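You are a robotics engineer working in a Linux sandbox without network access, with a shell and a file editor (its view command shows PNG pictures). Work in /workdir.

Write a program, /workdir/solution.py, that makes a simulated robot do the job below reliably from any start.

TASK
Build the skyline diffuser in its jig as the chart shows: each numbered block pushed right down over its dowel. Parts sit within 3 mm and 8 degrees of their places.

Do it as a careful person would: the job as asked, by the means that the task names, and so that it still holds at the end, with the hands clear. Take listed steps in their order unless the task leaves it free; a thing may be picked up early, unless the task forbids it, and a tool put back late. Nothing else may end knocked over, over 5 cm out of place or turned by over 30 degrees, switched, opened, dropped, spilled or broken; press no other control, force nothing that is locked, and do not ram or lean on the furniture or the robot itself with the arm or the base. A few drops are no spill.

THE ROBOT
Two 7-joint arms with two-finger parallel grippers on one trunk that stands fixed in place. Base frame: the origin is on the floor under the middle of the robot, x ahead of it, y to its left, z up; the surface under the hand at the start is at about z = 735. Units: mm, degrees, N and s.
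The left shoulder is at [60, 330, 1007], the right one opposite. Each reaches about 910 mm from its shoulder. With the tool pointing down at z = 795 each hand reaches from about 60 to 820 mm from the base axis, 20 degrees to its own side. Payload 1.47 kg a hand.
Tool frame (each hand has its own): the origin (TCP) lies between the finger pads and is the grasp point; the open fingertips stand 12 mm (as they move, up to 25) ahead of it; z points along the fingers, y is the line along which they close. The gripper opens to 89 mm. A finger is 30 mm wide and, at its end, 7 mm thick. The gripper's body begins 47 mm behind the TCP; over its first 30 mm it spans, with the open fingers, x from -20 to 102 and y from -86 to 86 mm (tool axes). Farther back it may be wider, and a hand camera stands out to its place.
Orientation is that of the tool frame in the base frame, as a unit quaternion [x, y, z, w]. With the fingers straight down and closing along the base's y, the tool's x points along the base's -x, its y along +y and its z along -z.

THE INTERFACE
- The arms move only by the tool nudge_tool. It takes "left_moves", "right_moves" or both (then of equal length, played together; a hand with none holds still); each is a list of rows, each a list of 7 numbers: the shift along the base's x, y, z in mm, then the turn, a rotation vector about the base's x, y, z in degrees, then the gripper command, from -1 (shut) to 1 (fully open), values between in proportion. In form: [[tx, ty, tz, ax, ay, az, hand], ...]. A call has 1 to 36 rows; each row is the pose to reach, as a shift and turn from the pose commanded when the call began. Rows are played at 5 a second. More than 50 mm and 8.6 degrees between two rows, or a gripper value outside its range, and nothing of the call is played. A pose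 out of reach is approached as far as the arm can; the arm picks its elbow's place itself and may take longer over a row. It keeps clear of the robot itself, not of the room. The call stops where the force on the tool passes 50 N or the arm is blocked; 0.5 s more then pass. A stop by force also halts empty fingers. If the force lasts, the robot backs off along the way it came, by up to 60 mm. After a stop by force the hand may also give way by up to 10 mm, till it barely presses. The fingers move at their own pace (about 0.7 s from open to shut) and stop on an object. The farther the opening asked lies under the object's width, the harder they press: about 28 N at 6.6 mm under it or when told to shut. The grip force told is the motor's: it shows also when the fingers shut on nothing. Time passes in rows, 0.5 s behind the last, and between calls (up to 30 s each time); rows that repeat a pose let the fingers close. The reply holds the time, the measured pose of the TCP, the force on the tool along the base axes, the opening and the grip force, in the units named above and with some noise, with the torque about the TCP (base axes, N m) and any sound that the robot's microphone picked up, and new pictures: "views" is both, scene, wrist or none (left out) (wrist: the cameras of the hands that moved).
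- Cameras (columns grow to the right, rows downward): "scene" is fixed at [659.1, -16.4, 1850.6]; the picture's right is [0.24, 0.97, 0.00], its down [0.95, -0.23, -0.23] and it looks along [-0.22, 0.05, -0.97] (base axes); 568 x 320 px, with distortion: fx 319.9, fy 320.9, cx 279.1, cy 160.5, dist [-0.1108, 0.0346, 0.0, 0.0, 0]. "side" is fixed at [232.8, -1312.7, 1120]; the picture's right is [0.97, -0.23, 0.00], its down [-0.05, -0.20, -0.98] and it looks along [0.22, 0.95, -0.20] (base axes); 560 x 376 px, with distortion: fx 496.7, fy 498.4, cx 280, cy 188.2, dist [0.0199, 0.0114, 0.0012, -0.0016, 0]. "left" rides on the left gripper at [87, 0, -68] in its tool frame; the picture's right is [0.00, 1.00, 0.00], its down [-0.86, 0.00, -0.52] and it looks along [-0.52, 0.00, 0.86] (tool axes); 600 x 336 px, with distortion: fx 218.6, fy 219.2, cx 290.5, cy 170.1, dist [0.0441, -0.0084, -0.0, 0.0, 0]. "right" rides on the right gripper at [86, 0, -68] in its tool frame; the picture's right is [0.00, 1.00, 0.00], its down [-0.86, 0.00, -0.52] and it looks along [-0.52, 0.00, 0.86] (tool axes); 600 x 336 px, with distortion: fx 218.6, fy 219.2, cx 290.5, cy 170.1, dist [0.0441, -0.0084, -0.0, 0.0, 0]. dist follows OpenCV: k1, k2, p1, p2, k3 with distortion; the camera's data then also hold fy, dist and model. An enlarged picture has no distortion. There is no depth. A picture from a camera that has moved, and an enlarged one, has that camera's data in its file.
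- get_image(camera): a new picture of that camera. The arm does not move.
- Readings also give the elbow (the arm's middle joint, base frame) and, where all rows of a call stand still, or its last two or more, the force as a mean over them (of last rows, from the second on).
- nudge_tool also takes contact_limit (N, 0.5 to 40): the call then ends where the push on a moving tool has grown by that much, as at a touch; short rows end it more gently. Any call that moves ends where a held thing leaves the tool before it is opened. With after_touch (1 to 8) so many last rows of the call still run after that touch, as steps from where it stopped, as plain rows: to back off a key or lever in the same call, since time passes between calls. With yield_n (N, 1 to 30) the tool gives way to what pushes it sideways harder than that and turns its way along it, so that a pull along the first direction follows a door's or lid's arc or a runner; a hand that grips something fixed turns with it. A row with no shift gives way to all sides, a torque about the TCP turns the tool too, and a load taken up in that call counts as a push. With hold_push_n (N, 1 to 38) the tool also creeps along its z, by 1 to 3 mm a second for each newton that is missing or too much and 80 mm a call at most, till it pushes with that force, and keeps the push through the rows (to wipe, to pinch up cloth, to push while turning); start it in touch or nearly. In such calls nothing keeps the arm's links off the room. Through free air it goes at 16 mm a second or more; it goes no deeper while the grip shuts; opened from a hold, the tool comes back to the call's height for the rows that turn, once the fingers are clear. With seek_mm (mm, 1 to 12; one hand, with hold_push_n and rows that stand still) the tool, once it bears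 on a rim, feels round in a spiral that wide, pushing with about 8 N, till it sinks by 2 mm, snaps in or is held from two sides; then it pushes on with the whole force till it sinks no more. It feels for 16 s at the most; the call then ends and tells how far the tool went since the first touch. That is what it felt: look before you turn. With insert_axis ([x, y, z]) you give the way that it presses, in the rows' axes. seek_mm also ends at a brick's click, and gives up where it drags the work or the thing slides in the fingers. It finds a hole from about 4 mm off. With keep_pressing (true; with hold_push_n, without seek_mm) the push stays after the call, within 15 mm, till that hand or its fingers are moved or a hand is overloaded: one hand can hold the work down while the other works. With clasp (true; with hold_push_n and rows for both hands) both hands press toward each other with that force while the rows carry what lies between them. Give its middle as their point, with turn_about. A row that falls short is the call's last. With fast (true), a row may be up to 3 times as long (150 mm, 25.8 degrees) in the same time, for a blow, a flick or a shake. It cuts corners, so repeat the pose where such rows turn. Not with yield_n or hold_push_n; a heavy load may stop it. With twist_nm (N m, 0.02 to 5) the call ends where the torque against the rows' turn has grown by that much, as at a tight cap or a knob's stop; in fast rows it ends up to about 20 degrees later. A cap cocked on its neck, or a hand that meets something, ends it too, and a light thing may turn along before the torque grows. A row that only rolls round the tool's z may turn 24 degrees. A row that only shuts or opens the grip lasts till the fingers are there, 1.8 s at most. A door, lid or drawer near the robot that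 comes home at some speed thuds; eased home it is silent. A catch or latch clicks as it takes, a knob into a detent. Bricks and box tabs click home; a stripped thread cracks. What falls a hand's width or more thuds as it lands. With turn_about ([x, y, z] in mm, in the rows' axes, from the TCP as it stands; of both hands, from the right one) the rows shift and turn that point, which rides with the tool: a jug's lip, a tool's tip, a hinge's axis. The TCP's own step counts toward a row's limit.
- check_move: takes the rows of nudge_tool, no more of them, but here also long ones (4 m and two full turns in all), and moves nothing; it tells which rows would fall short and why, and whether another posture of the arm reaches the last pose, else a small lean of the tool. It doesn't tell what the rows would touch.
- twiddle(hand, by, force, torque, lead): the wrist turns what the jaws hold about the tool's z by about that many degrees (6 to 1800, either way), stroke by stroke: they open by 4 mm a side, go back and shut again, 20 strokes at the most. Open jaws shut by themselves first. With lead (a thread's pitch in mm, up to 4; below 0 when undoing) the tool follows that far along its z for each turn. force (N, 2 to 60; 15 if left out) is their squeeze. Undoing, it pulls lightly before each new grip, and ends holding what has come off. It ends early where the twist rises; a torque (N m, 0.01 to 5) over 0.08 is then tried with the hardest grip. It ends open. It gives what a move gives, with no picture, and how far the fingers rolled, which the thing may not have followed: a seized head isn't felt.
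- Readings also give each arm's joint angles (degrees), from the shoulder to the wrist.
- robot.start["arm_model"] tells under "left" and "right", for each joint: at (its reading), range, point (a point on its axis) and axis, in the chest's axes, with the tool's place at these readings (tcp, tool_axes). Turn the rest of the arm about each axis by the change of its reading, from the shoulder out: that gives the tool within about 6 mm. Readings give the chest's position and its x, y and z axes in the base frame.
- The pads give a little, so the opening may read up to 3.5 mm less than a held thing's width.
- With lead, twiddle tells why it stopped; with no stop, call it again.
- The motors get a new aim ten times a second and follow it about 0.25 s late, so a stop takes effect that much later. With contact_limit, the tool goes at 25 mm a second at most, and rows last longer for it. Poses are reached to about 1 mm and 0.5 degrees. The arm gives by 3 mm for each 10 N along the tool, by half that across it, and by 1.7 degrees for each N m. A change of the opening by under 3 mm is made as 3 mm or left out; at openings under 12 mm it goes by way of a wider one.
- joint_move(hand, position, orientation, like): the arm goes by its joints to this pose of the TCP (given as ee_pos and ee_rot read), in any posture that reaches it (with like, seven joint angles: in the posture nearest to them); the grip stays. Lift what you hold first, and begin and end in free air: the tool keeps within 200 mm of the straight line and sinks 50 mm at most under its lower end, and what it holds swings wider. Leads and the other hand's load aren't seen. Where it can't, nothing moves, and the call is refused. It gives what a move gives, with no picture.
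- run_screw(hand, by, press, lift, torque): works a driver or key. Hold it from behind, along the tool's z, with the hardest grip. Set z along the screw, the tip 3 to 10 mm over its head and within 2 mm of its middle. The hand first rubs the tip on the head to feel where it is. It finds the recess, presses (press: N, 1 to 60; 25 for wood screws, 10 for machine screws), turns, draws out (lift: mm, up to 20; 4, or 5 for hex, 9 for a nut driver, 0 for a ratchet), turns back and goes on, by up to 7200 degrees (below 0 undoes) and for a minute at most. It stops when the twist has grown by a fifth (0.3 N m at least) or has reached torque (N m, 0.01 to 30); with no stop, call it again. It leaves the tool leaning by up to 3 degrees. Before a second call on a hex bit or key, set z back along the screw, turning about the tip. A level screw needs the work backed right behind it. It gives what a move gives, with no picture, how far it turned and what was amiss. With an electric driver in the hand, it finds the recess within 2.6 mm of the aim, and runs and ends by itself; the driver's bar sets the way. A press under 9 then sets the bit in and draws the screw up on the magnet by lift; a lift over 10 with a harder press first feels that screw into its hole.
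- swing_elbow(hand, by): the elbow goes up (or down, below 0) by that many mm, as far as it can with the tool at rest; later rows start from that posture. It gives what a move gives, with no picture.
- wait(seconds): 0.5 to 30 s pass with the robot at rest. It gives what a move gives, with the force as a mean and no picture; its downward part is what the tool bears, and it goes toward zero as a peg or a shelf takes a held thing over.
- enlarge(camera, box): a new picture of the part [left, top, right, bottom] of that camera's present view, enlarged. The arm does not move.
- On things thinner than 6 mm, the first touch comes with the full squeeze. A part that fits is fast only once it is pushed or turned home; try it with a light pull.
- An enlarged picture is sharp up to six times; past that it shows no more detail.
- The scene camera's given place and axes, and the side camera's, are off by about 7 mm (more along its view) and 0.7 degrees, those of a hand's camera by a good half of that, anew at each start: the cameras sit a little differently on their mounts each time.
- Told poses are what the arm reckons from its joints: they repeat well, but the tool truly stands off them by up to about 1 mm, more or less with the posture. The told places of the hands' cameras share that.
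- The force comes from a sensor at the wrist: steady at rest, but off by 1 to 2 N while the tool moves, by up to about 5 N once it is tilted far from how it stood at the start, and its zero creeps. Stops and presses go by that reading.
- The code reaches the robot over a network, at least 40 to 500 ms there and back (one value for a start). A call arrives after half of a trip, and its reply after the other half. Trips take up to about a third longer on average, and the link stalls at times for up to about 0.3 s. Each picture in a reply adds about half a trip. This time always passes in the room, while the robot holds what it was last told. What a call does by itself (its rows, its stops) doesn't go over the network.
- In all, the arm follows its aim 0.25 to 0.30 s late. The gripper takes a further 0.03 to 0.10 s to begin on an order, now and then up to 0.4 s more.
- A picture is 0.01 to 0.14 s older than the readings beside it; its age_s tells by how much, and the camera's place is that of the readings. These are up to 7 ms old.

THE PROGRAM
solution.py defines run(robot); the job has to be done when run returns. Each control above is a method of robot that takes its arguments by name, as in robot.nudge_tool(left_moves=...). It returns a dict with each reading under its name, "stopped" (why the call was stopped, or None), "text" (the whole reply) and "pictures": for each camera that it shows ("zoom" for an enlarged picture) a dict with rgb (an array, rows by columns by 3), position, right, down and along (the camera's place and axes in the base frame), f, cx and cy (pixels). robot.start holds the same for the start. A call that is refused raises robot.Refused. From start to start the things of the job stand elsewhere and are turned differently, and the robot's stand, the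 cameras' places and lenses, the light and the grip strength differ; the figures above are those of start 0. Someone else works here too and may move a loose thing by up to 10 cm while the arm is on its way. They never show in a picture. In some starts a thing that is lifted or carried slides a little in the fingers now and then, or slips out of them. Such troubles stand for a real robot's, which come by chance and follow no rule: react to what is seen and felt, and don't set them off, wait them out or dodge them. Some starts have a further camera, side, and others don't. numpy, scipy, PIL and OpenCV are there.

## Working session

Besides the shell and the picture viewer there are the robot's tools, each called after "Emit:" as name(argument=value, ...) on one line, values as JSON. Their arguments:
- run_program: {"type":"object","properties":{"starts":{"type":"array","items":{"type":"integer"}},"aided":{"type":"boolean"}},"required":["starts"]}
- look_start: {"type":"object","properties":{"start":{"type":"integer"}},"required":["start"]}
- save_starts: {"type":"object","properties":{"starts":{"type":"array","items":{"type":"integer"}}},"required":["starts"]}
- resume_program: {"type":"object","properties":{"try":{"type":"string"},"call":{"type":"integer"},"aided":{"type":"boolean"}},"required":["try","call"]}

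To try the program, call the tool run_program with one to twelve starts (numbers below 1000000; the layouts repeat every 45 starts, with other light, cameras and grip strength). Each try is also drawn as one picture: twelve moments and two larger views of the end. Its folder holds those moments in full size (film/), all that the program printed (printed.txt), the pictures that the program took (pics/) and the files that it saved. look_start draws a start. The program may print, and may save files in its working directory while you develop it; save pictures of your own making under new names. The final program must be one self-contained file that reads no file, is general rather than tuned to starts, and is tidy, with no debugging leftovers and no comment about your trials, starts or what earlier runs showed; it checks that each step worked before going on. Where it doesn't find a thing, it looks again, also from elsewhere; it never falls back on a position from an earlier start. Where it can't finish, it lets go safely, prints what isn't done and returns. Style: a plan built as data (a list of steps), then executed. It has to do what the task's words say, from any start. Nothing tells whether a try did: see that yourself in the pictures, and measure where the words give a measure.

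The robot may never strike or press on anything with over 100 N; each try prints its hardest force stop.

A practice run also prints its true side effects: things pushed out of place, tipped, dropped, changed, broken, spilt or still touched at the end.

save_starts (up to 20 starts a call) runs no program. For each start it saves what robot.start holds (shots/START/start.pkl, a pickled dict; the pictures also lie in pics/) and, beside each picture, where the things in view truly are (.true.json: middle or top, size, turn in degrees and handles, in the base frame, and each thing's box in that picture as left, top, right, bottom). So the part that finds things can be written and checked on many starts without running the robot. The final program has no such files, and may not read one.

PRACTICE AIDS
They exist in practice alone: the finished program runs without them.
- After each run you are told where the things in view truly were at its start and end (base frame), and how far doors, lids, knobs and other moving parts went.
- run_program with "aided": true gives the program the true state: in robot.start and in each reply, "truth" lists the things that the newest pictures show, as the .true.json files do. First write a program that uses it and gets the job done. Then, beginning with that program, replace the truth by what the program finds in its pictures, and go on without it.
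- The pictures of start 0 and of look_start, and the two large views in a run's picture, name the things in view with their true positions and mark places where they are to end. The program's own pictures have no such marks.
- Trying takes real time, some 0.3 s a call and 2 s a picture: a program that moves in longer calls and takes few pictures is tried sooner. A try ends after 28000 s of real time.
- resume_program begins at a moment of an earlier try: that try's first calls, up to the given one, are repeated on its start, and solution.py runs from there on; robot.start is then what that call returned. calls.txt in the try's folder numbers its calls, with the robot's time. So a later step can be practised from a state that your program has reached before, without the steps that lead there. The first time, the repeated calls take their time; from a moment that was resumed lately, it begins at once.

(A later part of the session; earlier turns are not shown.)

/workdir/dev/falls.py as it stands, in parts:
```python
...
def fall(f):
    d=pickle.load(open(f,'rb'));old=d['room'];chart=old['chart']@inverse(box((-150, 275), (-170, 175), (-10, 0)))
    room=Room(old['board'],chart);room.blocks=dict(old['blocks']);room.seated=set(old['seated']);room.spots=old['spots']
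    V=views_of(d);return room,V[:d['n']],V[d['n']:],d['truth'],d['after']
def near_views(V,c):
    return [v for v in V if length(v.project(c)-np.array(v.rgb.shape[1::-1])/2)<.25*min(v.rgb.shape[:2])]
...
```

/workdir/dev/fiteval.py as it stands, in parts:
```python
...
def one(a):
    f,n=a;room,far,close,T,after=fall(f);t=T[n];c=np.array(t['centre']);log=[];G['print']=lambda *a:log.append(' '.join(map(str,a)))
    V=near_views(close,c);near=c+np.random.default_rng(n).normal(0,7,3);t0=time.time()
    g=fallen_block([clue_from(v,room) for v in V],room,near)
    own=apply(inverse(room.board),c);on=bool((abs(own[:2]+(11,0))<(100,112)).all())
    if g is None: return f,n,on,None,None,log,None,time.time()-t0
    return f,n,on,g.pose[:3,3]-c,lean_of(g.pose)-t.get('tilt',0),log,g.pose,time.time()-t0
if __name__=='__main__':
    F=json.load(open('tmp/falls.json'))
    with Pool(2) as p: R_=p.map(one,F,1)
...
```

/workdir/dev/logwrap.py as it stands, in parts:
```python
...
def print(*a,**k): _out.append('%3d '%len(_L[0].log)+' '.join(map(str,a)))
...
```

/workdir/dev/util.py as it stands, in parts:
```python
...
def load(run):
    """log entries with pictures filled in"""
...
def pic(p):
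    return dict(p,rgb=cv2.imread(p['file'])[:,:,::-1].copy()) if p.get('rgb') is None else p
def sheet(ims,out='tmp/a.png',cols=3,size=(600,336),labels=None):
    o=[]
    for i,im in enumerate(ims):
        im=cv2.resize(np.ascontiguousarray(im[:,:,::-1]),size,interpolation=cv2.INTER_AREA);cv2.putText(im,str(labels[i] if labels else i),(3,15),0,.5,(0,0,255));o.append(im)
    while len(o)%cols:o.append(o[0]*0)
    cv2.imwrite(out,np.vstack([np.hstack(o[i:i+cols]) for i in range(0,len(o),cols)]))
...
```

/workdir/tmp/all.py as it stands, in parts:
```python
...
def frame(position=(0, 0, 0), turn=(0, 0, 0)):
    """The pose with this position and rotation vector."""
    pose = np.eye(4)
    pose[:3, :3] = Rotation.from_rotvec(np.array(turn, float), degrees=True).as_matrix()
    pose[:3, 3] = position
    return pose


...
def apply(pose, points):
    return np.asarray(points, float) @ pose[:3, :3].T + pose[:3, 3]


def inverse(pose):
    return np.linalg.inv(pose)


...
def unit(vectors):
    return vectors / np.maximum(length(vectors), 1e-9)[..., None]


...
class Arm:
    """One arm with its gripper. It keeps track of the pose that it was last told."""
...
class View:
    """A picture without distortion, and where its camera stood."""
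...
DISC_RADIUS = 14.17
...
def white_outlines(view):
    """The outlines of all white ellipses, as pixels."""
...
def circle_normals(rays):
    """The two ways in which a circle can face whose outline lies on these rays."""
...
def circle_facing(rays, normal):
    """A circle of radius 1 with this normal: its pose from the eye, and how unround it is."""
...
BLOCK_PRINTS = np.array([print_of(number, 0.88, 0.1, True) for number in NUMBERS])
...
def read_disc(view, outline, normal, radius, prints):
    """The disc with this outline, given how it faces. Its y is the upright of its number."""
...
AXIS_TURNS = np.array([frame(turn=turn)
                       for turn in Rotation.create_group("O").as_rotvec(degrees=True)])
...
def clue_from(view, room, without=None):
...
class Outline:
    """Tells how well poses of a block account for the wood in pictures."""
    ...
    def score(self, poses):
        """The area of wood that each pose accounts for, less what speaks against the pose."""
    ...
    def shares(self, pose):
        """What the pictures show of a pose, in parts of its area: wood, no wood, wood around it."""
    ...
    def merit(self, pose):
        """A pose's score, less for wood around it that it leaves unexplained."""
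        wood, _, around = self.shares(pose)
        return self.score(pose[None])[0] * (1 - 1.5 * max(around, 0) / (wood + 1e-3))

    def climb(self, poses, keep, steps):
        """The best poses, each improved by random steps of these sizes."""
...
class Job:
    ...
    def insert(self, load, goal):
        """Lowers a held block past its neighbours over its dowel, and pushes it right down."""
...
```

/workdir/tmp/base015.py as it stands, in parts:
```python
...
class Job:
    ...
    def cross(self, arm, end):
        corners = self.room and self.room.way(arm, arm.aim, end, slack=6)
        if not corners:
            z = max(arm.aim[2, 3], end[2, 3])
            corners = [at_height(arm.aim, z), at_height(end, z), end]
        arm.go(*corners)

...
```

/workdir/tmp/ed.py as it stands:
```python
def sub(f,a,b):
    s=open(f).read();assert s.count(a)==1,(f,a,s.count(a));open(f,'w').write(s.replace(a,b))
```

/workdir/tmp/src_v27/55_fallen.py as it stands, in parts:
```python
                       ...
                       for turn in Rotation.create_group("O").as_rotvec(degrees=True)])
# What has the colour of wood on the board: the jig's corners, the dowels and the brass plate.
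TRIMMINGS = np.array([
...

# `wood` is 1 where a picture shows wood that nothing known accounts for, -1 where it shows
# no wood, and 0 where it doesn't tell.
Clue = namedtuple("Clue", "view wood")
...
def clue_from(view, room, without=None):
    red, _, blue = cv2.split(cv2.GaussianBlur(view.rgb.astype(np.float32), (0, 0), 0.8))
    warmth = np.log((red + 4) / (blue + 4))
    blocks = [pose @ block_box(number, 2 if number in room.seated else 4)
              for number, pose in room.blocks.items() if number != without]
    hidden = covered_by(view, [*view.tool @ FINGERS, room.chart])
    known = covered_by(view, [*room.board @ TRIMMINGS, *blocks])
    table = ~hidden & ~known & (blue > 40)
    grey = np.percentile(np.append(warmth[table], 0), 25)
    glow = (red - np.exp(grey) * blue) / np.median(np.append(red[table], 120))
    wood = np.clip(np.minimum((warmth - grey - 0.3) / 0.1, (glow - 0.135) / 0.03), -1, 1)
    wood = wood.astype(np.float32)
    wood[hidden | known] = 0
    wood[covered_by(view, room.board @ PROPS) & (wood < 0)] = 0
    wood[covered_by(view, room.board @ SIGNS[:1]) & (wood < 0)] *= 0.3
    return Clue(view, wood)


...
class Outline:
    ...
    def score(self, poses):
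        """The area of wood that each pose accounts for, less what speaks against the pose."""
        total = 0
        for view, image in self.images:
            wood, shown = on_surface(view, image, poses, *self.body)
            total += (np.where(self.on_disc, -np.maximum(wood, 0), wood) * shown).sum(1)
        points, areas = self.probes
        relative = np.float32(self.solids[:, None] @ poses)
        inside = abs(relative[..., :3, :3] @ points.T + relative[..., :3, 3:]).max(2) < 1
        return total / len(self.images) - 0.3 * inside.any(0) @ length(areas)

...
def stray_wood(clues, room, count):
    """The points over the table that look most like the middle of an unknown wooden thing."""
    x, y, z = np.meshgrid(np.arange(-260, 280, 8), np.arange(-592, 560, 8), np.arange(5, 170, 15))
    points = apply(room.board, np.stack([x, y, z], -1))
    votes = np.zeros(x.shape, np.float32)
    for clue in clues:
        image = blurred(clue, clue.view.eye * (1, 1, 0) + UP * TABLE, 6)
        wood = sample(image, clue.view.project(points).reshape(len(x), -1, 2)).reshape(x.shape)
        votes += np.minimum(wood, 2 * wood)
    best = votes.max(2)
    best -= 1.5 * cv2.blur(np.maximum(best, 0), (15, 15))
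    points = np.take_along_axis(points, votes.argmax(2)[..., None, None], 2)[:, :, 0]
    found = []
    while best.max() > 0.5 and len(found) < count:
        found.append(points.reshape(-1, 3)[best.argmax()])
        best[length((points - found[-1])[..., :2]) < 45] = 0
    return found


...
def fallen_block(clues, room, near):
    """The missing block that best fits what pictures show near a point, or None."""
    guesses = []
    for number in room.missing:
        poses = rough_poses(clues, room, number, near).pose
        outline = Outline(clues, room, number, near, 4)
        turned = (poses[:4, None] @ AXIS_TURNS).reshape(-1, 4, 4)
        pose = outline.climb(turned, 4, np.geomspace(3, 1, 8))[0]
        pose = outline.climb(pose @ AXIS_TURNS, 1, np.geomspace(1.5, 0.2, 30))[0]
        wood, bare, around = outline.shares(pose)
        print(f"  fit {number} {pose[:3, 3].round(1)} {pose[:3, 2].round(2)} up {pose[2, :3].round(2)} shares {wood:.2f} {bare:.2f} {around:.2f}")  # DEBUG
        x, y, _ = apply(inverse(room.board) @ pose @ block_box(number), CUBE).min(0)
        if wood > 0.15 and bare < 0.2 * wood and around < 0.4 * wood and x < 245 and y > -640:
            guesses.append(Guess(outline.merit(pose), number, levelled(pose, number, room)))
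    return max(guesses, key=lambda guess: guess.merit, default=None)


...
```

View /workdir/tmp/a.png

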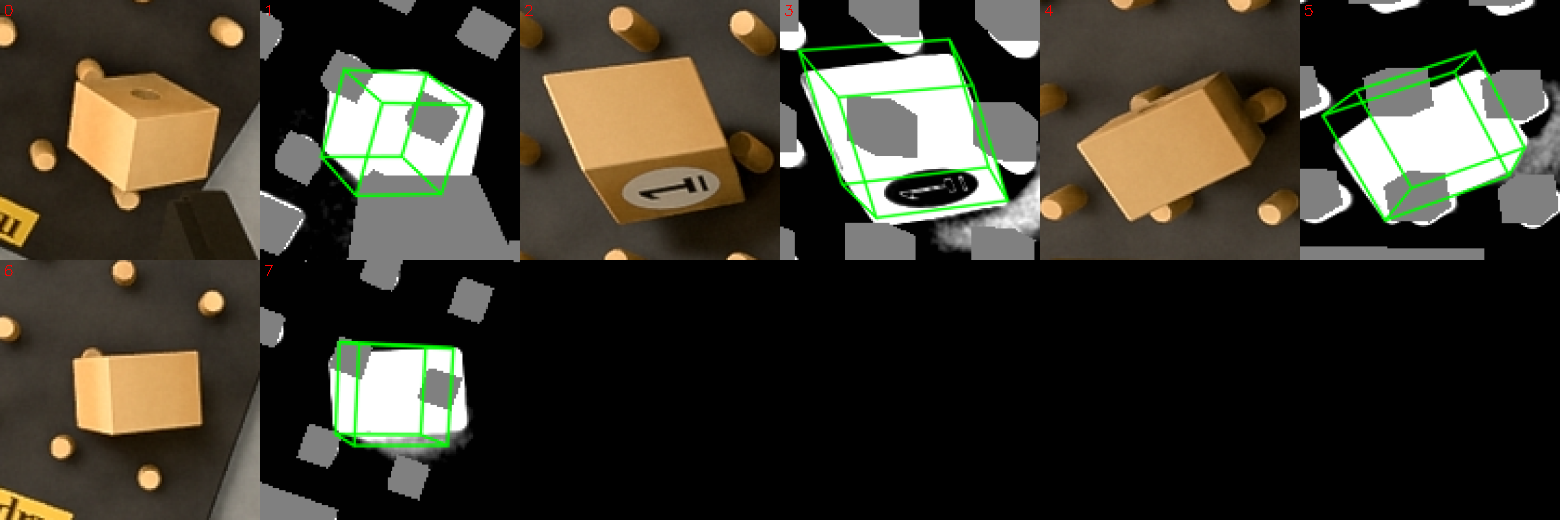

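```bash
cd /workdir && export OMP_NUM_THREADS=1 && cat > tmp/w.py <<'E'
import sys;sys.path.insert(0,'dev')
from falls import *
f,n=sys.argv[1],int(sys.argv[2])
room,far,close,T,after=fall(f);c=after[n][:3,3]
V=near_views(close,c);cl=[clue_from(v,room) for v in V]
o=Outline(cl,room,n,c,4)
print('fit',o.score(after[n][None]),o.shares(after[n]).round(2)*100,o.merit(after[n]))
R=[]
for t in AXIS_TURNS:
    p=o.climb((after[n]@t)[None],1,np.geomspace(3,.2,60))[0];R.append((o.score(p[None])[0],o.merit(p),p))
for s,m,p in sorted(R,key=lambda r:-r[0]): print(round(s),round(m),p[:3,3],p[:3,2]*10,o.shares(p)*100)
E
python3 tmp/w.py runs/028_start149/fallen164.pkl 1
```

```text
fit [1090.3] [64.  7.  3.] 1025.7645335359434
1140 940 [ 654.6 -113.2  773.1] [-9.3 -3.6 -1.1] [68.9  0.5  8.1]
1140 940 [ 654.6 -113.2  773.1] [-9.3 -3.6 -1.1] [68.9  0.5  8.1]
1140 940 [ 654.6 -113.2  773.1] [-9.3 -3.6 -1.1] [68.9  0.5  8.1]
1140 940 [ 654.6 -113.2  773.1] [-9.3 -3.6 -1.1] [68.9  0.5  8.1]
1139 925 [ 654.7 -112.9  772.3] [-9.3 -3.5 -1. ] [69.   0.5  8.7]
1139 925 [ 654.7 -112.9  772.3] [-9.3 -3.5 -1. ] [69.   0.5  8.7]
1139 925 [ 654.7 -112.9  772.3] [-9.3 -3.5 -1. ] [69.   0.5  8.7]
1139 925 [ 654.7 -112.9  772.3] [-9.3 -3.5 -1. ] [69.   0.5  8.7]
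1128 992 [ 654.3 -111.1  769.8] [-1.5  2.8 -9.5] [65.3  5.2  5.3]
1128 992 [ 654.3 -111.1  769.8] [-1.5  2.8 -9.5] [65.3  5.2  5.3]
1128 992 [ 654.3 -111.1  769.8] [-1.5  2.8 -9.5] [65.3  5.2  5.3]
1128 992 [ 654.3 -111.1  769.8] [-1.5  2.8 -9.5] [65.3  5.2  5.3]
1104 1076 [ 653.8 -112.3  771. ] [-1.8  4.7 -8.6] [64.6  6.   1.1]
1104 1076 [ 653.8 -112.3  771. ] [-1.8  4.7 -8.6] [64.6  6.   1.1]
1104 1076 [ 653.8 -112.3  771. ] [-1.8  4.7 -8.6] [64.6  6.   1.1]
1104 1076 [ 653.8 -112.3  771. ] [-1.8  4.7 -8.6] [64.6  6.   1.1]
1083 1030 [ 654.5 -113.6  771.9] [ 8.6  3.4 -3.9] [67.9  5.1  2.2]
1083 1030 [ 654.5 -113.6  771.9] [ 8.6  3.4 -3.9] [67.9  5.1  2.2]
1083 1030 [ 654.5 -113.6  771.9] [ 8.6  3.4 -3.9] [67.9  5.1  2.2]
1083 1030 [ 654.5 -113.6  771.9] [ 8.6  3.4 -3.9] [67.9  5.1  2.2]
1071 898 [ 655.3 -111.4  768.9] [ 2.6 -4.5 -8.5] [63.7  6.1  6.9]
1071 898 [ 655.3 -111.4  768.9] [ 2.6 -4.5 -8.5] [63.7  6.1  6.9]
1071 898 [ 655.3 -111.4  768.9] [ 2.6 -4.5 -8.5] [63.7  6.1  6.9]
1071 898 [ 655.3 -111.4  768.9] [ 2.6 -4.5 -8.5] [63.7  6.1  6.9]
```

```bash
cd /workdir && export OMP_NUM_THREADS=1 && python3 dev/falls.py && timeout 570 python3 dev/fiteval.py | cut -c1-200
```

```text
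287
table 248 found 248 err 50/90/max [ 1.6  3.7 19.6] >4.5: 13 lean>8: 7 t 0.2
on board 39 found 39 err 50/90/max [1.8 2.8 6.7] >4.5: 1 lean>8: 1 t 0.2
019_start29/fallen441.pkl 10 False [ 0.9 -1.4 -0.6] -11 ['] shares 0.77 0.00 -0.07']
019_start30/fallen500.pkl 10 False [ 3.8 -1.4 -2. ] 2 ['.] shares 0.81 0.04 0.01']
020_start24/fallen668.pkl 10 False [-2.9  6.6 12.1] 0 ['] shares 0.87 0.06 -0.05']
020_start34/fallen242.pkl 2 False [0.8 0.6 1.6] 78 [' ] shares 0.62 0.07 0.01']
020_start34/fallen347.pkl 2 False [-3.4  3.3  0. ] 0 [' ] shares 0.70 0.07 0.04']
020_start34/fallen466.pkl 2 False [-1.3  0.3  0.1] 83 ['] shares 0.81 0.10 -0.04']
022_start108/fallen384.pkl 9 False [ 0.7 -0.9 -1.2] 12 ['] shares 0.60 0.00 -0.06']
022_start111/fallen317.pkl 6 False [ 0.3 -0.7 -1.1] 57 ['] shares 0.54 0.00 -0.06']
023_start113/fallen483.pkl 9 False [-1.  -0.2 -2.9] 90 ['] shares 0.65 0.00 -0.06']
025_start126/fallen872.pkl 10 True [-2.7 -0.9 -6.1] -3 ['] shares 0.55 0.02 -0.02']
025_start129/fallen618.pkl 12 False [-3.4 -4.  -3.6] -4 ['] shares 0.64 0.02 -0.07']
025_start130/fallen558.pkl 11 False [ 4.5  1.  -2. ] -2 ['] shares 0.93 0.02 -0.05']
025_start130/fallen630.pkl 11 False [3.5 2.8 0.8] 4 ['] shares 0.92 0.01 -0.00']
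026_start126/fallen287.pkl 8 False [ 0.5 -1.4 -1.2] 47 ['] shares 0.50 0.03 -0.03']
026_start136/fallen312.pkl 12 False [ 3.3 -1.  -3. ] -2 ['] shares 0.90 0.03 -0.10']
026_start141/fallen283.pkl 11 False [10.7 -6.9 -3. ] -2 ['.] shares 0.96 0.01 0.06']
026_start141/fallen366.pkl 11 False [ 16.2 -10.3   3.8] -5 ['1] shares 0.92 0.01 0.17']
027_start129/fallen284.pkl 9 False [ 3.2  2.7 -3. ] 0 ['] shares 0.78 0.00 -0.06']
027_start129/fallen496.pkl 9 False [ 1.8  2.9 -3.7] 0 ['] shares 0.84 0.00 -0.07']
027_start131/fallen409.pkl 12 False [ 6.5 -6.2 -0.9] 0 ['] shares 0.87 0.06 -0.02']
028_start149/fallen1018.pkl 1 True [-2.3 -0.7  0.8] 11 ['] shares 0.68 0.02 -0.03']
028_start153/fallen488.pkl 12 False [ 2.6 -3.2 -2.9] 1 ['] shares 0.91 0.01 -0.02']
```

```bash
cd /workdir && export OMP_NUM_THREADS=1 && python3 - <<'E'
import sys;sys.path.insert(0,'tmp')
from ed import sub
s=open('dev/fiteval.py').read()
s=s.replace("f,n=a;room","f,n,k=a;room").replace("default_rng(n)","default_rng(n+100*k)").replace("F=json.load(open('tmp/falls.json'))","F=[(f,n,k) for f,n in json.load(open('tmp/falls.json')) for k in range(3 if n<5 else 1)]")
open('dev/fiteval.py','w').write(s)
E
timeout 570 python3 dev/fiteval.py > tmp/fe0.txt; head -2 tmp/fe0.txt; awk '$2<5' tmp/fe0.txt | cut -c1-150
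python3 - <<'E'
import sys;sys.path.insert(0,'tmp')
from ed import sub
f='src/55_fallen.py'
sub(f,'''        turned = (poses[:4, None] @ AXIS_TURNS).reshape(-1, 4, 4)
        pose = outline.climb(turned, 4, np.geomspace(3, 1, 8))[0]
        pose = outline.climb(pose @ AXIS_TURNS, 1, np.geomspace(1.5, 0.2, 30))[0]
''','''        turned = (poses[:4, None] @ FACE_TURNS).reshape(-1, 4, 4)
        pose = outline.climb(turned, 12, np.geomspace(3, 1, 12))[0]
        pose = outline.climb(pose @ FACE_TURNS, 6, np.geomspace(3, 0.2, 40))[0]
''')
sub(f,'''# What has the colour''','''FACE_TURNS = np.array([frame(turn=turn) for turn in (
    (0, 0, 0), (180, 0, 0), (90, 0, 0), (-90, 0, 0), (0, 90, 0), (0, -90, 0))])
# What has the colour''')
E
timeout 570 python3 dev/fiteval.py > tmp/fe1.txt; cut -c1-150 tmp/fe1.txt
```

```text
table 310 found 310 err 50/90/max [ 1.5  3.6 19.6] >4.5: 17 lean>8: 13 t 0.2
on board 89 found 89 err 50/90/max [1.8 2.8 6.7] >4.5: 3 lean>8: 5 t 0.2
019_start35/fallen197.pkl 2 False [ 0.3 -0.1  0.2] -9 ['] shares 0.88 0.03 -0.08']
020_start24/fallen190.pkl 3 False [-2.4  1.4  3.5] 8 ['] shares 0.76 0.05 -0.01']
020_start34/fallen242.pkl 2 False [0.8 0.6 1.6] 78 [' ] shares 0.62 0.07 0.01']
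020_start34/fallen242.pkl 2 False [0.9 1.5 0.6] 11 ['2] shares 0.62 0.05 0.04']
020_start34/fallen242.pkl 2 False [1.2 1.9 0.2] 11 ['2] shares 0.62 0.05 0.03']
020_start34/fallen347.pkl 2 False [-3.4  3.3  0. ] 0 [' ] shares 0.70 0.07 0.04']
020_start34/fallen347.pkl 2 False [-3.5  3.3  0. ] 0 [' ] shares 0.70 0.07 0.04']
020_start34/fallen347.pkl 2 False [-3.4  3.3  0. ] 0 [' ] shares 0.70 0.07 0.05']
020_start34/fallen466.pkl 2 False [-1.3  0.3  0.1] 83 ['] shares 0.81 0.10 -0.04']
020_start34/fallen466.pkl 2 False [-0.8  0.2  0.7] 81 ['] shares 0.81 0.10 -0.04']
020_start44/fallen248.pkl 3 True [-2.8 -2.8  2.2] 45 ['] shares 0.64 0.05 -0.00']
023_start119/fallen151.pkl 2 False [2.1 0.4 0.8] 81 [' ] shares 0.76 0.09 0.01']
025_start131/fallen168.pkl 3 True [-1.7 -4.3 -2.9] 33 ['2] shares 0.64 0.05 0.03']
028_start149/fallen1018.pkl 1 True [-2.3 -0.7  0.8] 11 ['] shares 0.68 0.02 -0.03']
028_start149/fallen1018.pkl 1 True [-2.3 -0.6  0.8] 11 ['] shares 0.68 0.02 -0.03']
028_start149/fallen1018.pkl 1 True [-2.3 -0.6  0.8] 11 ['] shares 0.68 0.02 -0.03']
028_start150/fallen205.pkl 1 False [ 1.6 -0.9 -5. ] 90 ['] shares 0.61 0.12 -0.04']
table 310 found 310 err 50/90/max [ 1.5  3.4 18.2] >4.5: 15 lean>8: 10 t 0.4
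on board 89 found 89 err 50/90/max [1.8 2.7 5.8] >4.5: 2 lean>8: 4 t 0.3
019_start29/fallen441.pkl 10 False [ 0.9 -1.5 -0.6] -11 ['] shares 0.77 0.00 -0.07']
019_start30/fallen500.pkl 10 False [ 3.9 -1.2 -2. ] 2 ['.] shares 0.81 0.04 0.01']
020_start24/fallen668.pkl 10 False [-0.7  6.7 11.5] 0 ['] shares 0.87 0.06 -0.04']
020_start34/fallen242.pkl 2 False [0.8 0.6 1.7] 78 [' ] shares 0.62 0.07 0.02']
020_start34/fallen242.pkl 2 False [0.9 0.6 1.5] 78 [' ] shares 0.62 0.07 0.01']
020_start34/fallen242.pkl 2 False [0.8 0.5 1.7] 78 [' ] shares 0.62 0.07 0.01']
020_start34/fallen347.pkl 2 False [-3.5  3.3  0. ] 0 [' ] shares 0.70 0.07 0.05']
020_start34/fallen347.pkl 2 False [-3.4  3.4  0. ] 0 [' ] shares 0.70 0.07 0.05']
020_start34/fallen347.pkl 2 False [-3.2  3.2  0. ] 0 ['.] shares 0.70 0.07 0.04']
020_start43/fallen772.pkl 11 False [ 3.1 -1.4 -3. ] 0 ['] shares 0.99 0.00 -0.04']
022_start108/fallen384.pkl 9 False [ 1.  -0.6 -1.8] 12 ['] shares 0.59 0.00 -0.06']
022_start111/fallen317.pkl 6 False [ 0.3 -0.7 -1.2] 57 ['] shares 0.54 0.00 -0.06']
023_start113/fallen483.pkl 9 False [-1.  -0.1 -3. ] 90 ['] shares 0.65 0.00 -0.06']
023_start119/fallen151.pkl 2 False [1.4 0.2 1. ] 9 ['1] shares 0.76 0.07 0.00']
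023_start119/fallen151.pkl 2 False [1.5 0.1 1. ] 8 ['1] shares 0.76 0.07 0.01']
025_start126/fallen872.pkl 10 True [-2.8 -0.7 -5. ] -2 ['] shares 0.55 0.01 -0.01']
025_start129/fallen618.pkl 12 False [-4.6 -2.9 -2.6] -3 ['] shares 0.62 0.03 -0.05']
025_start130/fallen558.pkl 11 False [ 4.4  1.  -1.1] -4 ['] shares 0.93 0.02 -0.05']
025_start130/fallen630.pkl 11 False [3.6 2.8 0.9] 4 ['1] shares 0.92 0.01 0.00']
025_start134/fallen381.pkl 10 True [ 2.1 -0.6 -4.2] -9 ['] shares 0.34 0.00 -0.04']
026_start126/fallen287.pkl 8 False [-0.1 -0.8 -2.1] 47 ['] shares 0.51 0.04 -0.04']
026_start136/fallen312.pkl 12 False [ 3.5 -1.2 -3. ] -2 ['] shares 0.90 0.03 -0.10']
026_start141/fallen366.pkl 11 False [15.2 -9.   4.6] -6 ['1] shares 0.92 0.01 0.16']
027_start129/fallen284.pkl 9 False [ 3.1  2.7 -3. ] 0 ['] shares 0.78 0.00 -0.06']
027_start129/fallen496.pkl 9 False [ 2.4  3.6 -3. ] 0 ['] shares 0.85 0.00 -0.08']
027_start131/fallen409.pkl 12 False [ 1.5 -3.1 -3. ] 0 [' ] shares 0.93 0.01 0.02']
028_start149/fallen1018.pkl 1 True [-2.2 -0.7  0.6] 11 ['] shares 0.68 0.02 -0.03']
028_start149/fallen1018.pkl 1 True [-2.4 -0.8  0.9] 11 ['] shares 0.68 0.02 -0.03']
028_start149/fallen1018.pkl 1 True [-2.2 -0.7  1. ] 11 ['] shares 0.68 0.02 -0.03']
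028_start153/fallen488.pkl 12 False [ 2.8 -3.1 -3.2] 0 ['] shares 0.91 0.01 -0.01']
```

```bash
cd /workdir && export OMP_NUM_THREADS=1 && python3 tmp/v.py runs/020_start34/fallen242.pkl 2 && cp tmp/a.png tmp/b.png && python3 tmp/v.py runs/020_start34/fallen466.pkl 2 && python3 -c "
import cv2,numpy as np
cv2.imwrite('tmp/a.png',np.vstack([cv2.imread('tmp/b.png'),cv2.imread('tmp/a.png')]))"
```

```text
{'name': 'cherry diffuser block', 'centre': [550.0, -295.0, 755.0], 'size': [40.0, 40.0, 40.0], 'yaw': -83.0, 'tilt': 90, 'foot_top_z': [735.0, 775.0]}
{'name': 'cherry diffuser block', 'centre': [394.0, -283.0, 755.0], 'size': [40.0, 40.0, 40.0], 'yaw': -90.0, 'tilt': 90, 'foot_top_z': [735.0, 775.0]}
```

View /workdir/tmp/a.png

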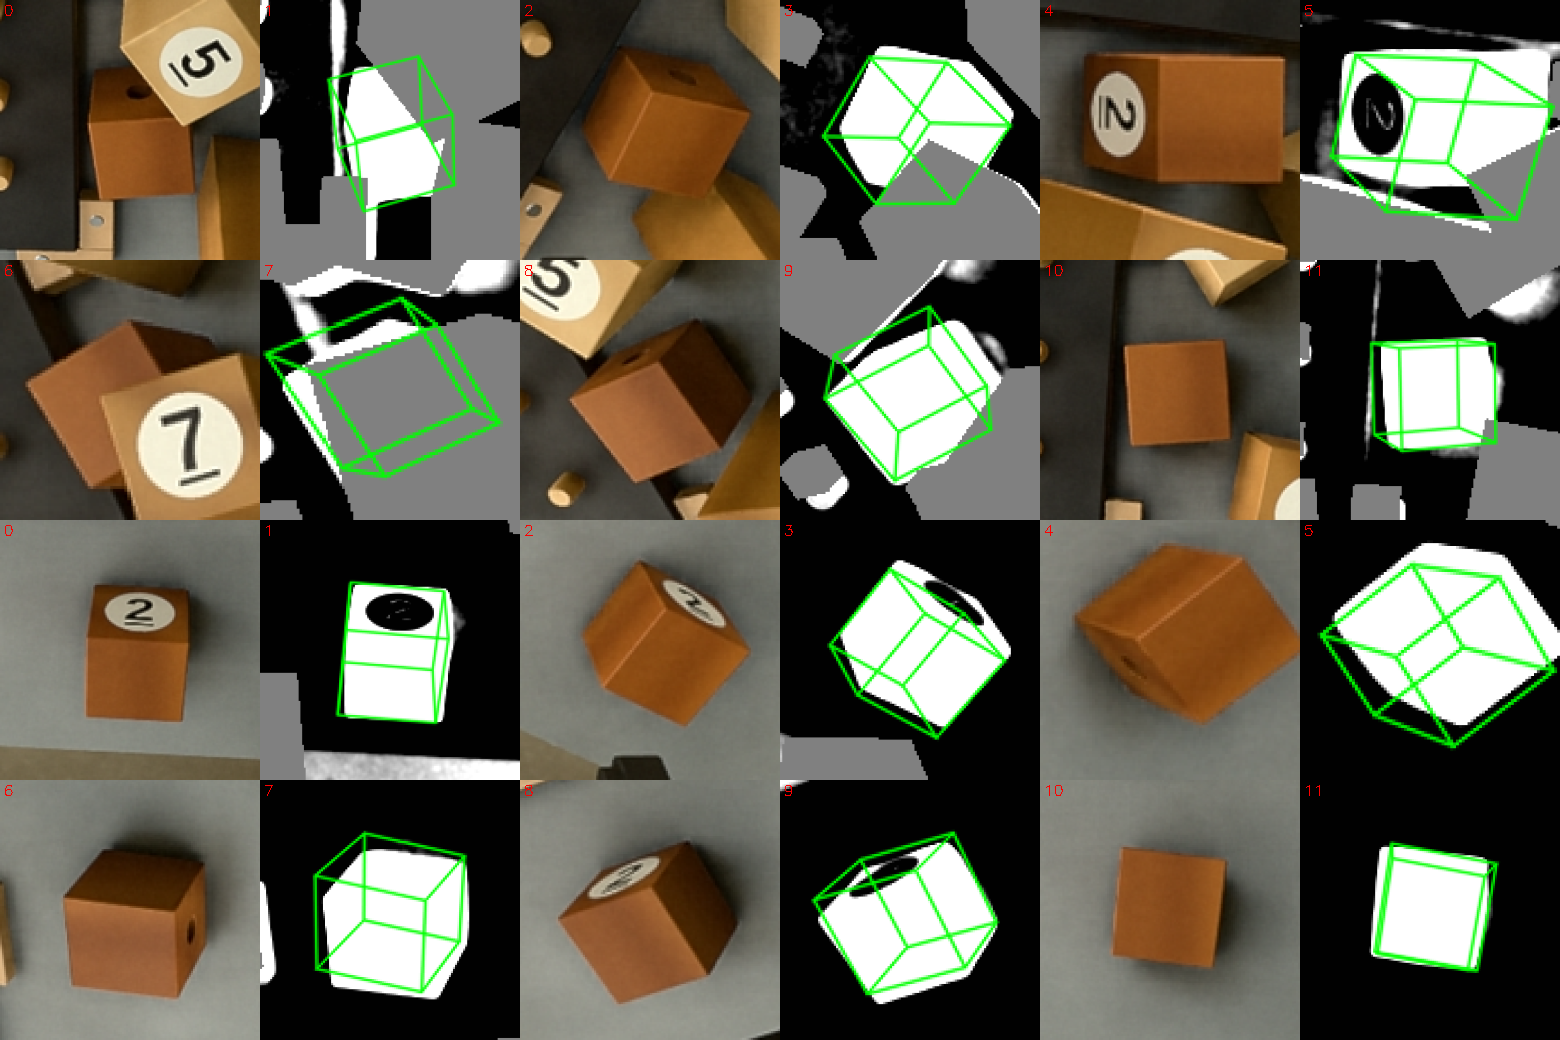

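```bash
cd /workdir && export OMP_NUM_THREADS=1 && python3 - <<'E'
import sys;sys.path.insert(0,'tmp')
from ed import sub
f='src/55_fallen.py'
sub(f,'''# `wood` is 1 where a picture shows wood that nothing known accounts for, -1 where it shows
# no wood, and 0 where it doesn't tell.''','''# `wood` is 1 where a picture shows wood that nothing known accounts for, -1 where it shows
# no wood, -2 where it shows a disc, and 0 where it doesn't tell.''')
sub(f,'''    wood = wood.astype(np.float32)
''','''    wood = wood.astype(np.float32)
    for outline in white_outlines(view):
        cv2.fillConvexPoly(wood, np.int32(outline * 8), -2, shift=3)
''')
sub(f,'''            total += (np.where(self.on_disc, -np.maximum(wood, 0), wood) * shown).sum(1)
''','''            disc = np.interp(wood[:, self.on_disc], (-2, -1, 0, 1), (1.5, 0, 0, -1))
            wood[:, self.on_disc] = disc
            total += (wood * shown).sum(1)
''')
sub(f,'''        votes += np.minimum(wood, 2 * wood)
''','''        votes += np.interp(wood, (-1, 0, 1), (-2, 0, 1))
''')
E
timeout 570 python3 dev/fiteval.py > tmp/fe2.txt; cut -c1-150 tmp/fe2.txt
```

```text
table 310 found 310 err 50/90/max [ 1.5  3.5 20.2] >4.5: 11 lean>8: 2 t 0.7
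on board 89 found 89 err 50/90/max [1.8 3.4 5.8] >4.5: 2 lean>8: 4 t 0.6
019_start29/fallen441.pkl 10 False [ 0.9 -1.5 -0.6] -11 ['] shares 0.77 0.00 -0.07']
019_start30/fallen500.pkl 10 False [ 3.9 -1.2 -2. ] 2 ['.] shares 0.81 0.04 0.01']
020_start24/fallen668.pkl 10 False [-0.7  6.7 11.5] 0 ['] shares 0.87 0.06 -0.04']
020_start34/fallen347.pkl 2 False [-3.1  3.3  0. ] 0 [' ] shares 0.69 0.08 0.03']
020_start34/fallen347.pkl 2 False [-3.2  3.5  0. ] 0 ['.] shares 0.69 0.08 0.03']
020_start43/fallen772.pkl 11 False [ 3.1 -1.4 -3. ] 0 ['] shares 0.99 0.00 -0.04']
023_start113/fallen483.pkl 9 False [-1.  -0.1 -3. ] 90 ['] shares 0.65 0.00 -0.06']
025_start126/fallen872.pkl 10 True [-2.8 -0.7 -5. ] -2 ['] shares 0.55 0.01 -0.01']
025_start129/fallen618.pkl 12 False [-4.6 -2.9 -2.6] -3 ['] shares 0.62 0.03 -0.05']
025_start134/fallen381.pkl 10 True [ 2.1 -0.6 -4.2] -9 ['] shares 0.34 0.00 -0.04']
026_start136/fallen312.pkl 12 False [ 3.3 -0.8 -3. ] -2 ['] shares 0.90 0.03 -0.10']
026_start141/fallen366.pkl 11 False [17.  -9.9  4.2] -5 ['1] shares 0.92 0.01 0.16']
027_start129/fallen284.pkl 9 False [ 3.1  2.8 -3. ] 0 ['] shares 0.78 0.00 -0.06']
027_start129/fallen496.pkl 9 False [ 2.1  3.7 -3. ] 0 ['] shares 0.85 0.01 -0.08']
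028_start149/fallen1018.pkl 1 True [-2.2 -0.7  0.6] 11 ['] shares 0.68 0.02 -0.03']
028_start149/fallen1018.pkl 1 True [-2.4 -0.8  0.9] 11 ['] shares 0.68 0.02 -0.03']
028_start149/fallen1018.pkl 1 True [-2.2 -0.7  1. ] 11 ['] shares 0.68 0.02 -0.03']
028_start153/fallen488.pkl 12 False [ 2.6 -3.1 -3.1] 0 ['] shares 0.91 0.01 -0.02']
```

```bash
cd /workdir && grep -n -B12 -A25 "stuck" runs/028_start144/out.txt | cut -c1-170 | head -90
```

```text
50-444 move 9 right cost 3 lean 15>15 from [471. 206. 790.] [0. 0. 1.] to [ 657. -105.  802.] [0. 0. 1.]
51-445 unwind right [ 73. -89. -32. 135. -53. 115.  40.]
52-457 Block 9: TEST DROP at [498.6, 155.9, 945.6]
53-472 unwind left [-33. -50.   5. 142.  12.  75. -32.]
54-486 move 9 right cost 3 lean 15>15 from [469. 204. 790.] [0. 0. 1.] to [ 657. -105.  802.] [0. 0. 1.]
55-503   9 is off by [-0.4  0.4 -0.6] -0.2
56-503 move 10 right cost 6 lean 30>30 from [748. -75. 795.] [0. 0. 1.] to [ 617. -190.  807.] [0. 0. 1.]
57-515   slid [-3.5  0.1  4.4] 1.1
58-516   again from 2.1
59-518   slid [-1.6  0.   2.5] -1.3
60-521   10 is off by [ 0.9 -0.2 -0.5] 0.9
61-521 move 11 right cost 18 lean 45>45 from [662. 181. 800.] [0. 0. 1.] to [ 618. -232.  812.] [0. 0. 1.]
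62:535   stuck at 117.8
63:539   stuck at 117.7
64:543   stuck at 117.5
65:547   stuck at 117.4
66:551   stuck at 117.5
67:556   stuck at 116.8
68-557 Block 11: block 11 did not go down over its dowel
69-559   slid [-1.7  0.   1.1] -0.7
70-564 moved 11 [660. 177. 800.] [673. 187. 800.] 197
71-567   inspect 1 [ 2.1 -0.7 -0.9] 1.1
72-567   inspect 2 [ 1.8 -0.5 -0.9] 0.9
73-567   inspect 3 [ 1.9 -0.6 -0.6] 0.6
74-570   inspect 4 [-0.6 -1.1 -0.7] 0.7
75-570   inspect 5 [ 1.4  0.  -0.4] 1.3
76-570   inspect 6 [-0.5 -1.1 -0.7] 0.4
77-570   inspect 7 [-0.6 -1.1  0.9] 1.0
78-570   inspect 8 [1.8 1.  1.9] 1.4
79-570   inspect 9 [-0.4 -1.  -1.2] -0.7
80-570   inspect 10 [ 0.1 -0.4  0.7] 1.1
81-570 move 11 right cost 23 lean 45>45 from [673. 187. 800.] [0. 0. 1.] to [ 618. -232.  812.] [0. 0. 1.]
82-582   slid [-3.2  0.   2.6] 0.0
83-583   again from 12.7
84-585   seek from 12.5
85-587   slid [ 2.  -0.1 -1.5] 3.6
86:587   stuck at 12.5
87-594   11 is off by [ 1.7  0.3 -0.4] 0.4
88-594 move 12 right cost 1 lean 0>0 from [471.  29. 805.] [0. 0. 1.] to [ 575. -191.  817.] [0. 0. 1.]
89-610   12 is off by [-0.8 -0.1 -0.4] 0.7
90-613   inspect 1 [ 2.1 -0.3 -1.2] 1.0
91-613   inspect 2 [ 1.8 -0.  -1.4] 1.0
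92-613   inspect 3 [ 1.9 -0.2 -0.9] 0.3
93-616   inspect 4 [-0.5 -0.8 -0.8] 0.7
94-616   inspect 5 [ 1.3  0.5 -0.8] 1.2
95-616   inspect 6 [-0.4 -0.8 -1.1] 0.5
96-616   inspect 7 [-0.5 -0.8  0.1] 0.7
97-619   inspect 8 [-0.8  1.  -0.5] 0.2
98-619   inspect 9 [-0.2 -0.7 -1.5] -0.7
99-619   inspect 10 [-0.2  1.  -0.5] 0.9
100-619   inspect 11 [-0.5  1.8  0.1] 0.3
101-619   inspect 12 [-0.5  0.7  0.1] 0.2
102-620 unwind right [ 27. -62. -29. 141. -28.  82.   9.]
103-621 cpu 65 s, calls 621, test drops 3
```

```bash
cd /workdir && export OMP_NUM_THREADS=1 && cat > tmp/t.py <<'E'
import sys;sys.path.insert(0,'dev')
from offline import *
run,n,a,b=sys.argv[1],*map(int,sys.argv[2:5]);side=sys.argv[5]
L=pickle.load(open(run+'/log.pkl','rb'))
for i in range(a,b):
    name,kw,r=L[i]
    if not isinstance(r,dict) or side+'_ee_pos' not in r: print(i,name,str(r.get('text',''))[:60] if isinstance(r,dict) else r);continue
    P=frame(r[side+'_ee_pos']);P[:3,:3]=Rotation.from_quat(r[side+'_ee_rot']).as_matrix()
    t=[t for t in r.get('truth',[]) if 'diffuser block' in t['name'] and round((t['size'][2]-20)/10)==n]
    print(i,name,P[:3,3],'w',r[side+'_gripper_width'],'F',r[side+'_ft_force'],(r['stopped'] or '')[:30],*( [t[0]['centre'],t[0]['yaw'],t[0].get('tilt',0),apply(inverse(P),t[0]['centre'])] if t else []))
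E
python3 tmp/t.py runs/028_start144 11 520 566 right
```

```text
520 enlarge 3.68 times; it has an f, cx and cy of its own
521 check_move every row is in reach
522 nudge_tool [655.8 176.6 949.3] w 58.3 F [0.6, -0.1, 0.0]  [659.0, 177.0, 800.0] -52.0 0 [-103.6    1.9  107.5]
523 enlarge 1.01 times; it has an f, cx and cy of its own
524 enlarge 3.66 times; it has an f, cx and cy of its own
525 nudge_tool [653.6 172.1 924. ] w 58.3 F [0.8, -0.1, 0.1]  [659.0, 177.0, 800.0] -52.0 0 [-82.6  -0.2  92.8]
526 nudge_tool [653.5 172.1 869.9] w 58.3 F [0.6, 0.2, 0.0]  [659.0, 177.0, 800.0] -52.0 0 [-44.2  -0.3  54.7]
527 enlarge 2.60 times; it has an f, cx and cy of its own
528 nudge_tool [653.6 171.8 869.8] w 40.0 F [0.7, 0.2, 0.1]  [660.0, 177.0, 800.0] -52.0 0 [-43.5  -0.   55.2]
529 enlarge 2.60 times; it has an f, cx and cy of its own
530 nudge_tool [ 617.2 -241.7 1014.3] w 40.0 F [0.6, -0.1, -1.5]  [617.0, -226.0, 946.0] 0.0 7 [-43.6   0.   54.8]
531 nudge_tool [ 617.  -242.7 1014. ] w 40.0 F [0.5, -0.1, -1.3]  [617.0, -227.0, 946.0] 0.0 7 [-43.4   0.2  54.6]
532 enlarge 2.62 times; it has an f, cx and cy of its own
533 nudge_tool [ 617.1 -243.4  998.4] w 40.0 F [0.4, -0.2, 0.5] stopped in row 8 (right hand): [617.0, -227.0, 930.0] 1.0 7 [-43.6   0.1  55.2]
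534 enlarge 2.62 times; it has an f, cx and cy of its own
535 nudge_tool [ 617.1 -242.9 1010.2] w 40.0 F [0.7, -0.1, -1.3]  [616.0, -227.0, 942.0] 1.0 7 [-43.8  -0.9  54.7]
536 enlarge 2.62 times; it has an f, cx and cy of its own
537 nudge_tool [ 616.9 -244.   998.3] w 40.0 F [0.7, 0.0, 0.8] stopped in row 8 (right hand): [616.0, -228.0, 930.0] 1.0 7 [-43.5  -0.9  55. ]
538 enlarge 2.62 times; it has an f, cx and cy of its own
539 nudge_tool [ 616.2 -243.7 1010.1] w 40.0 F [0.6, 0.1, -1.4]  [616.0, -228.0, 942.0] 1.0 7 [-43.6  -0.2  54.7]
540 enlarge 2.62 times; it has an f, cx and cy of its own
541 nudge_tool [ 617.5 -245.8  998.1] w 40.0 F [0.4, -0.1, 0.4] stopped in row 8 (right hand): [617.0, -230.0, 930.0] 1.0 7 [-43.8  -0.5  54.5]
542 enlarge 2.62 times; it has an f, cx and cy of its own
543 nudge_tool [ 616.8 -245.  1009.5] w 40.0 F [0.6, 0.2, -1.3]  [616.0, -229.0, 941.0] 1.0 7 [-43.7  -0.2  55.1]
544 enlarge 2.62 times; it has an f, cx and cy of its own
545 nudge_tool [ 616.8 -246.4  998. ] w 40.0 F [0.6, 0.2, 0.5] stopped in row 8 (right hand): [616.0, -231.0, 930.0] 1.0 7 [-43.9  -0.4  54.2]
546 enlarge 2.62 times; it has an f, cx and cy of its own
547 nudge_tool [ 616.3 -246.6 1009.4] w 40.0 F [0.6, 0.1, -1.4]  [615.0, -231.0, 941.0] 1.0 7 [-44.   -0.7  54.7]
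548 enlarge 2.62 times; it has an f, cx and cy of its own
549 nudge_tool [ 617.4 -247.7  998.1] w 40.0 F [0.3, 0.0, 0.6] stopped in row 8 (right hand): [616.0, -232.0, 930.0] 1.0 7 [-43.6  -0.9  54.6]
550 enlarge 2.62 times; it has an f, cx and cy of its own
551 nudge_tool [ 616.2 -247.5 1009.1] w 40.0 F [0.6, 0.0, -1.3]  [615.0, -232.0, 941.0] 1.0 7 [-43.7  -0.7  54.5]
552 nudge_tool [ 618.1 -247.6 1010. ] w 40.0 F [0.6, 0.0, -1.5]  [617.0, -232.0, 942.0] 1.0 7 [-43.6  -0.6  54.5]
553 enlarge 2.62 times; it has an f, cx and cy of its own
554 nudge_tool [ 617.7 -248.7  997.4] w 40.0 F [0.8, 0.0, 1.4] stopped in row 8 (right hand): [617.0, -233.0, 930.0] 1.0 7 [-43.2  -1.   54.1]
555 enlarge 2.62 times; it has an f, cx and cy of its own
556 nudge_tool [ 617.3 -248.8 1008.9] w 40.0 F [0.7, -0.2, -1.3]  [617.0, -233.0, 941.0] 1.0 7 [-43.5  -0.4  54.5]
557 nudge_tool [ 652.5  170.8 1036.9] w 40.0 F [0.8, -0.2, -1.2]  [664.0, 181.0, 967.0] -51.0 7 [-45.   -0.7  55.6]
558 enlarge 2.62 times; it has an f, cx and cy of its own
559 nudge_tool [653.1 171.5 902.7] w 40.0 F [0.7, 0.0, -1.1]  [666.0, 182.0, 833.0] -51.0 8 [-45.   -0.1  55.8]
560 nudge_tool [652.2 171.8 871.9] w 40.0 F [0.9, 0.3, 0.0] stopped in row 11 (right hand) [665.0, 182.0, 802.0] -51.0 7 [-45.5   0.1  55.5]
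561 nudge_tool [653.  170.9 871.9] w 58.3 F [0.7, 0.0, 0.2]  [671.0, 187.0, 800.0] -51.0 0 [-42.3  -1.3  62.9]
562 nudge_tool [652.7 170.8 952. ] w 58.3 F [0.7, 0.2, 0.4]  [671.0, 187.0, 800.0] -51.0 0 [-105.6   -1.2  112. ]
563 enlarge 3.75 times; it has an f, cx and cy of its own
564 check_move every row is in reach
565 nudge_tool [ 536.3 -123.   967.9] w 58.3 F [0.9, 0.2, 0.3]  [671.0, 187.0, 800.0] -51.0 0 [ 130.3 -231.6  268. ]
```

```bash
cd /workdir && export OMP_NUM_THREADS=1 && cat > tmp/u.py <<'E'
import sys;sys.path.insert(0,'dev')
from offline import *
L=load('runs/028_start144');r=R();r.start=L[0][2];arm=Arm(r,'right');ims=[]
for i in (527,529,532,558):
    v=View(pic(L[i][2]['pictures']['zoom']),arm);ims.append(v.rgb)
    for o in white_outlines(v):
        rays=v.rays(o);d=read_disc(v,o,unit(sum(circle_normals(rays))),DISC_RADIUS,BLOCK_PRINTS)
        if d.number!=11: continue
        n0=frame(turn=(0,-45,0))[:3,:3]@(0,0,-1)
        A=np.arange(-20,21,2);m=[circle_facing(rays,v.tool[:3,:3]@frame(turn=(0,a,0))[:3,:3]@n0)[1] for a in A]
        los=unit(-rays.mean(0))@v.tool[:3,:3]
        print(i,len(o),'los angle',np.degrees(np.cross(n0,los)[1]).round(1),dict(zip(A.tolist(),(np.array(m)*1e4).round(1).tolist())))
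sheet(ims,cols=4,size=(380,380))
E
python3 tmp/u.py; grep -n "mount" runs/028_start144/out.txt
```

```text
527 112 los angle -4.2 {-20: 128.1, -18: 96.1, -16: 68.8, -14: 46.1, -12: 28.4, -10: 16.6, -8: 12.5, -6: 13.5, -4: 13.8, -2: 11.7, 0: 8.6, 2: 12.9, 4: 26.2, 6: 44.9, 8: 68.2, 10: 96.1, 12: 128.5, 14: 165.4, 16: 207.0, 18: 253.3, 20: 304.5}
529 110 los angle -4.2 {-20: 130.5, -18: 98.7, -16: 71.4, -14: 48.5, -12: 30.1, -10: 16.5, -8: 8.8, -6: 7.9, -4: 8.5, -2: 7.7, 0: 8.9, 2: 17.0, 4: 30.9, 6: 49.6, 8: 72.7, 10: 100.2, 12: 132.2, 14: 168.7, 16: 209.7, 18: 255.4, 20: 305.9}
532 113 los angle -4.2 {-20: 130.6, -18: 98.4, -16: 70.7, -14: 47.5, -12: 29.1, -10: 15.9, -8: 9.8, -6: 10.3, -4: 11.2, -2: 10.1, 0: 9.9, 2: 16.7, 4: 30.3, 6: 49.1, 8: 72.6, 10: 100.6, 12: 133.2, 14: 170.4, 16: 212.3, 18: 258.9, 20: 310.5}
558 114 los angle -4.3 {-20: 129.5, -18: 97.4, -16: 69.9, -14: 47.0, -12: 28.9, -10: 16.2, -8: 10.8, -6: 11.3, -4: 12.0, -2: 11.0, 0: 11.0, 2: 18.0, 4: 31.8, 6: 50.8, 8: 74.6, 10: 103.0, 12: 135.9, 14: 173.5, 16: 215.9, 18: 263.0, 20: 315.1}
1: 28 left board [ 616.2 -170.7  746.9] [0.   0.   0.46] mount [-2.4 -1.8 -1.9] [ 0.17 -0.45 -0.3 ]
3: 45 right board [ 616.6 -168.8  747.4] [0.   0.   1.21] mount [-1.1 -2.7  3. ] [ 0.31  0.75 -0.82]
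```

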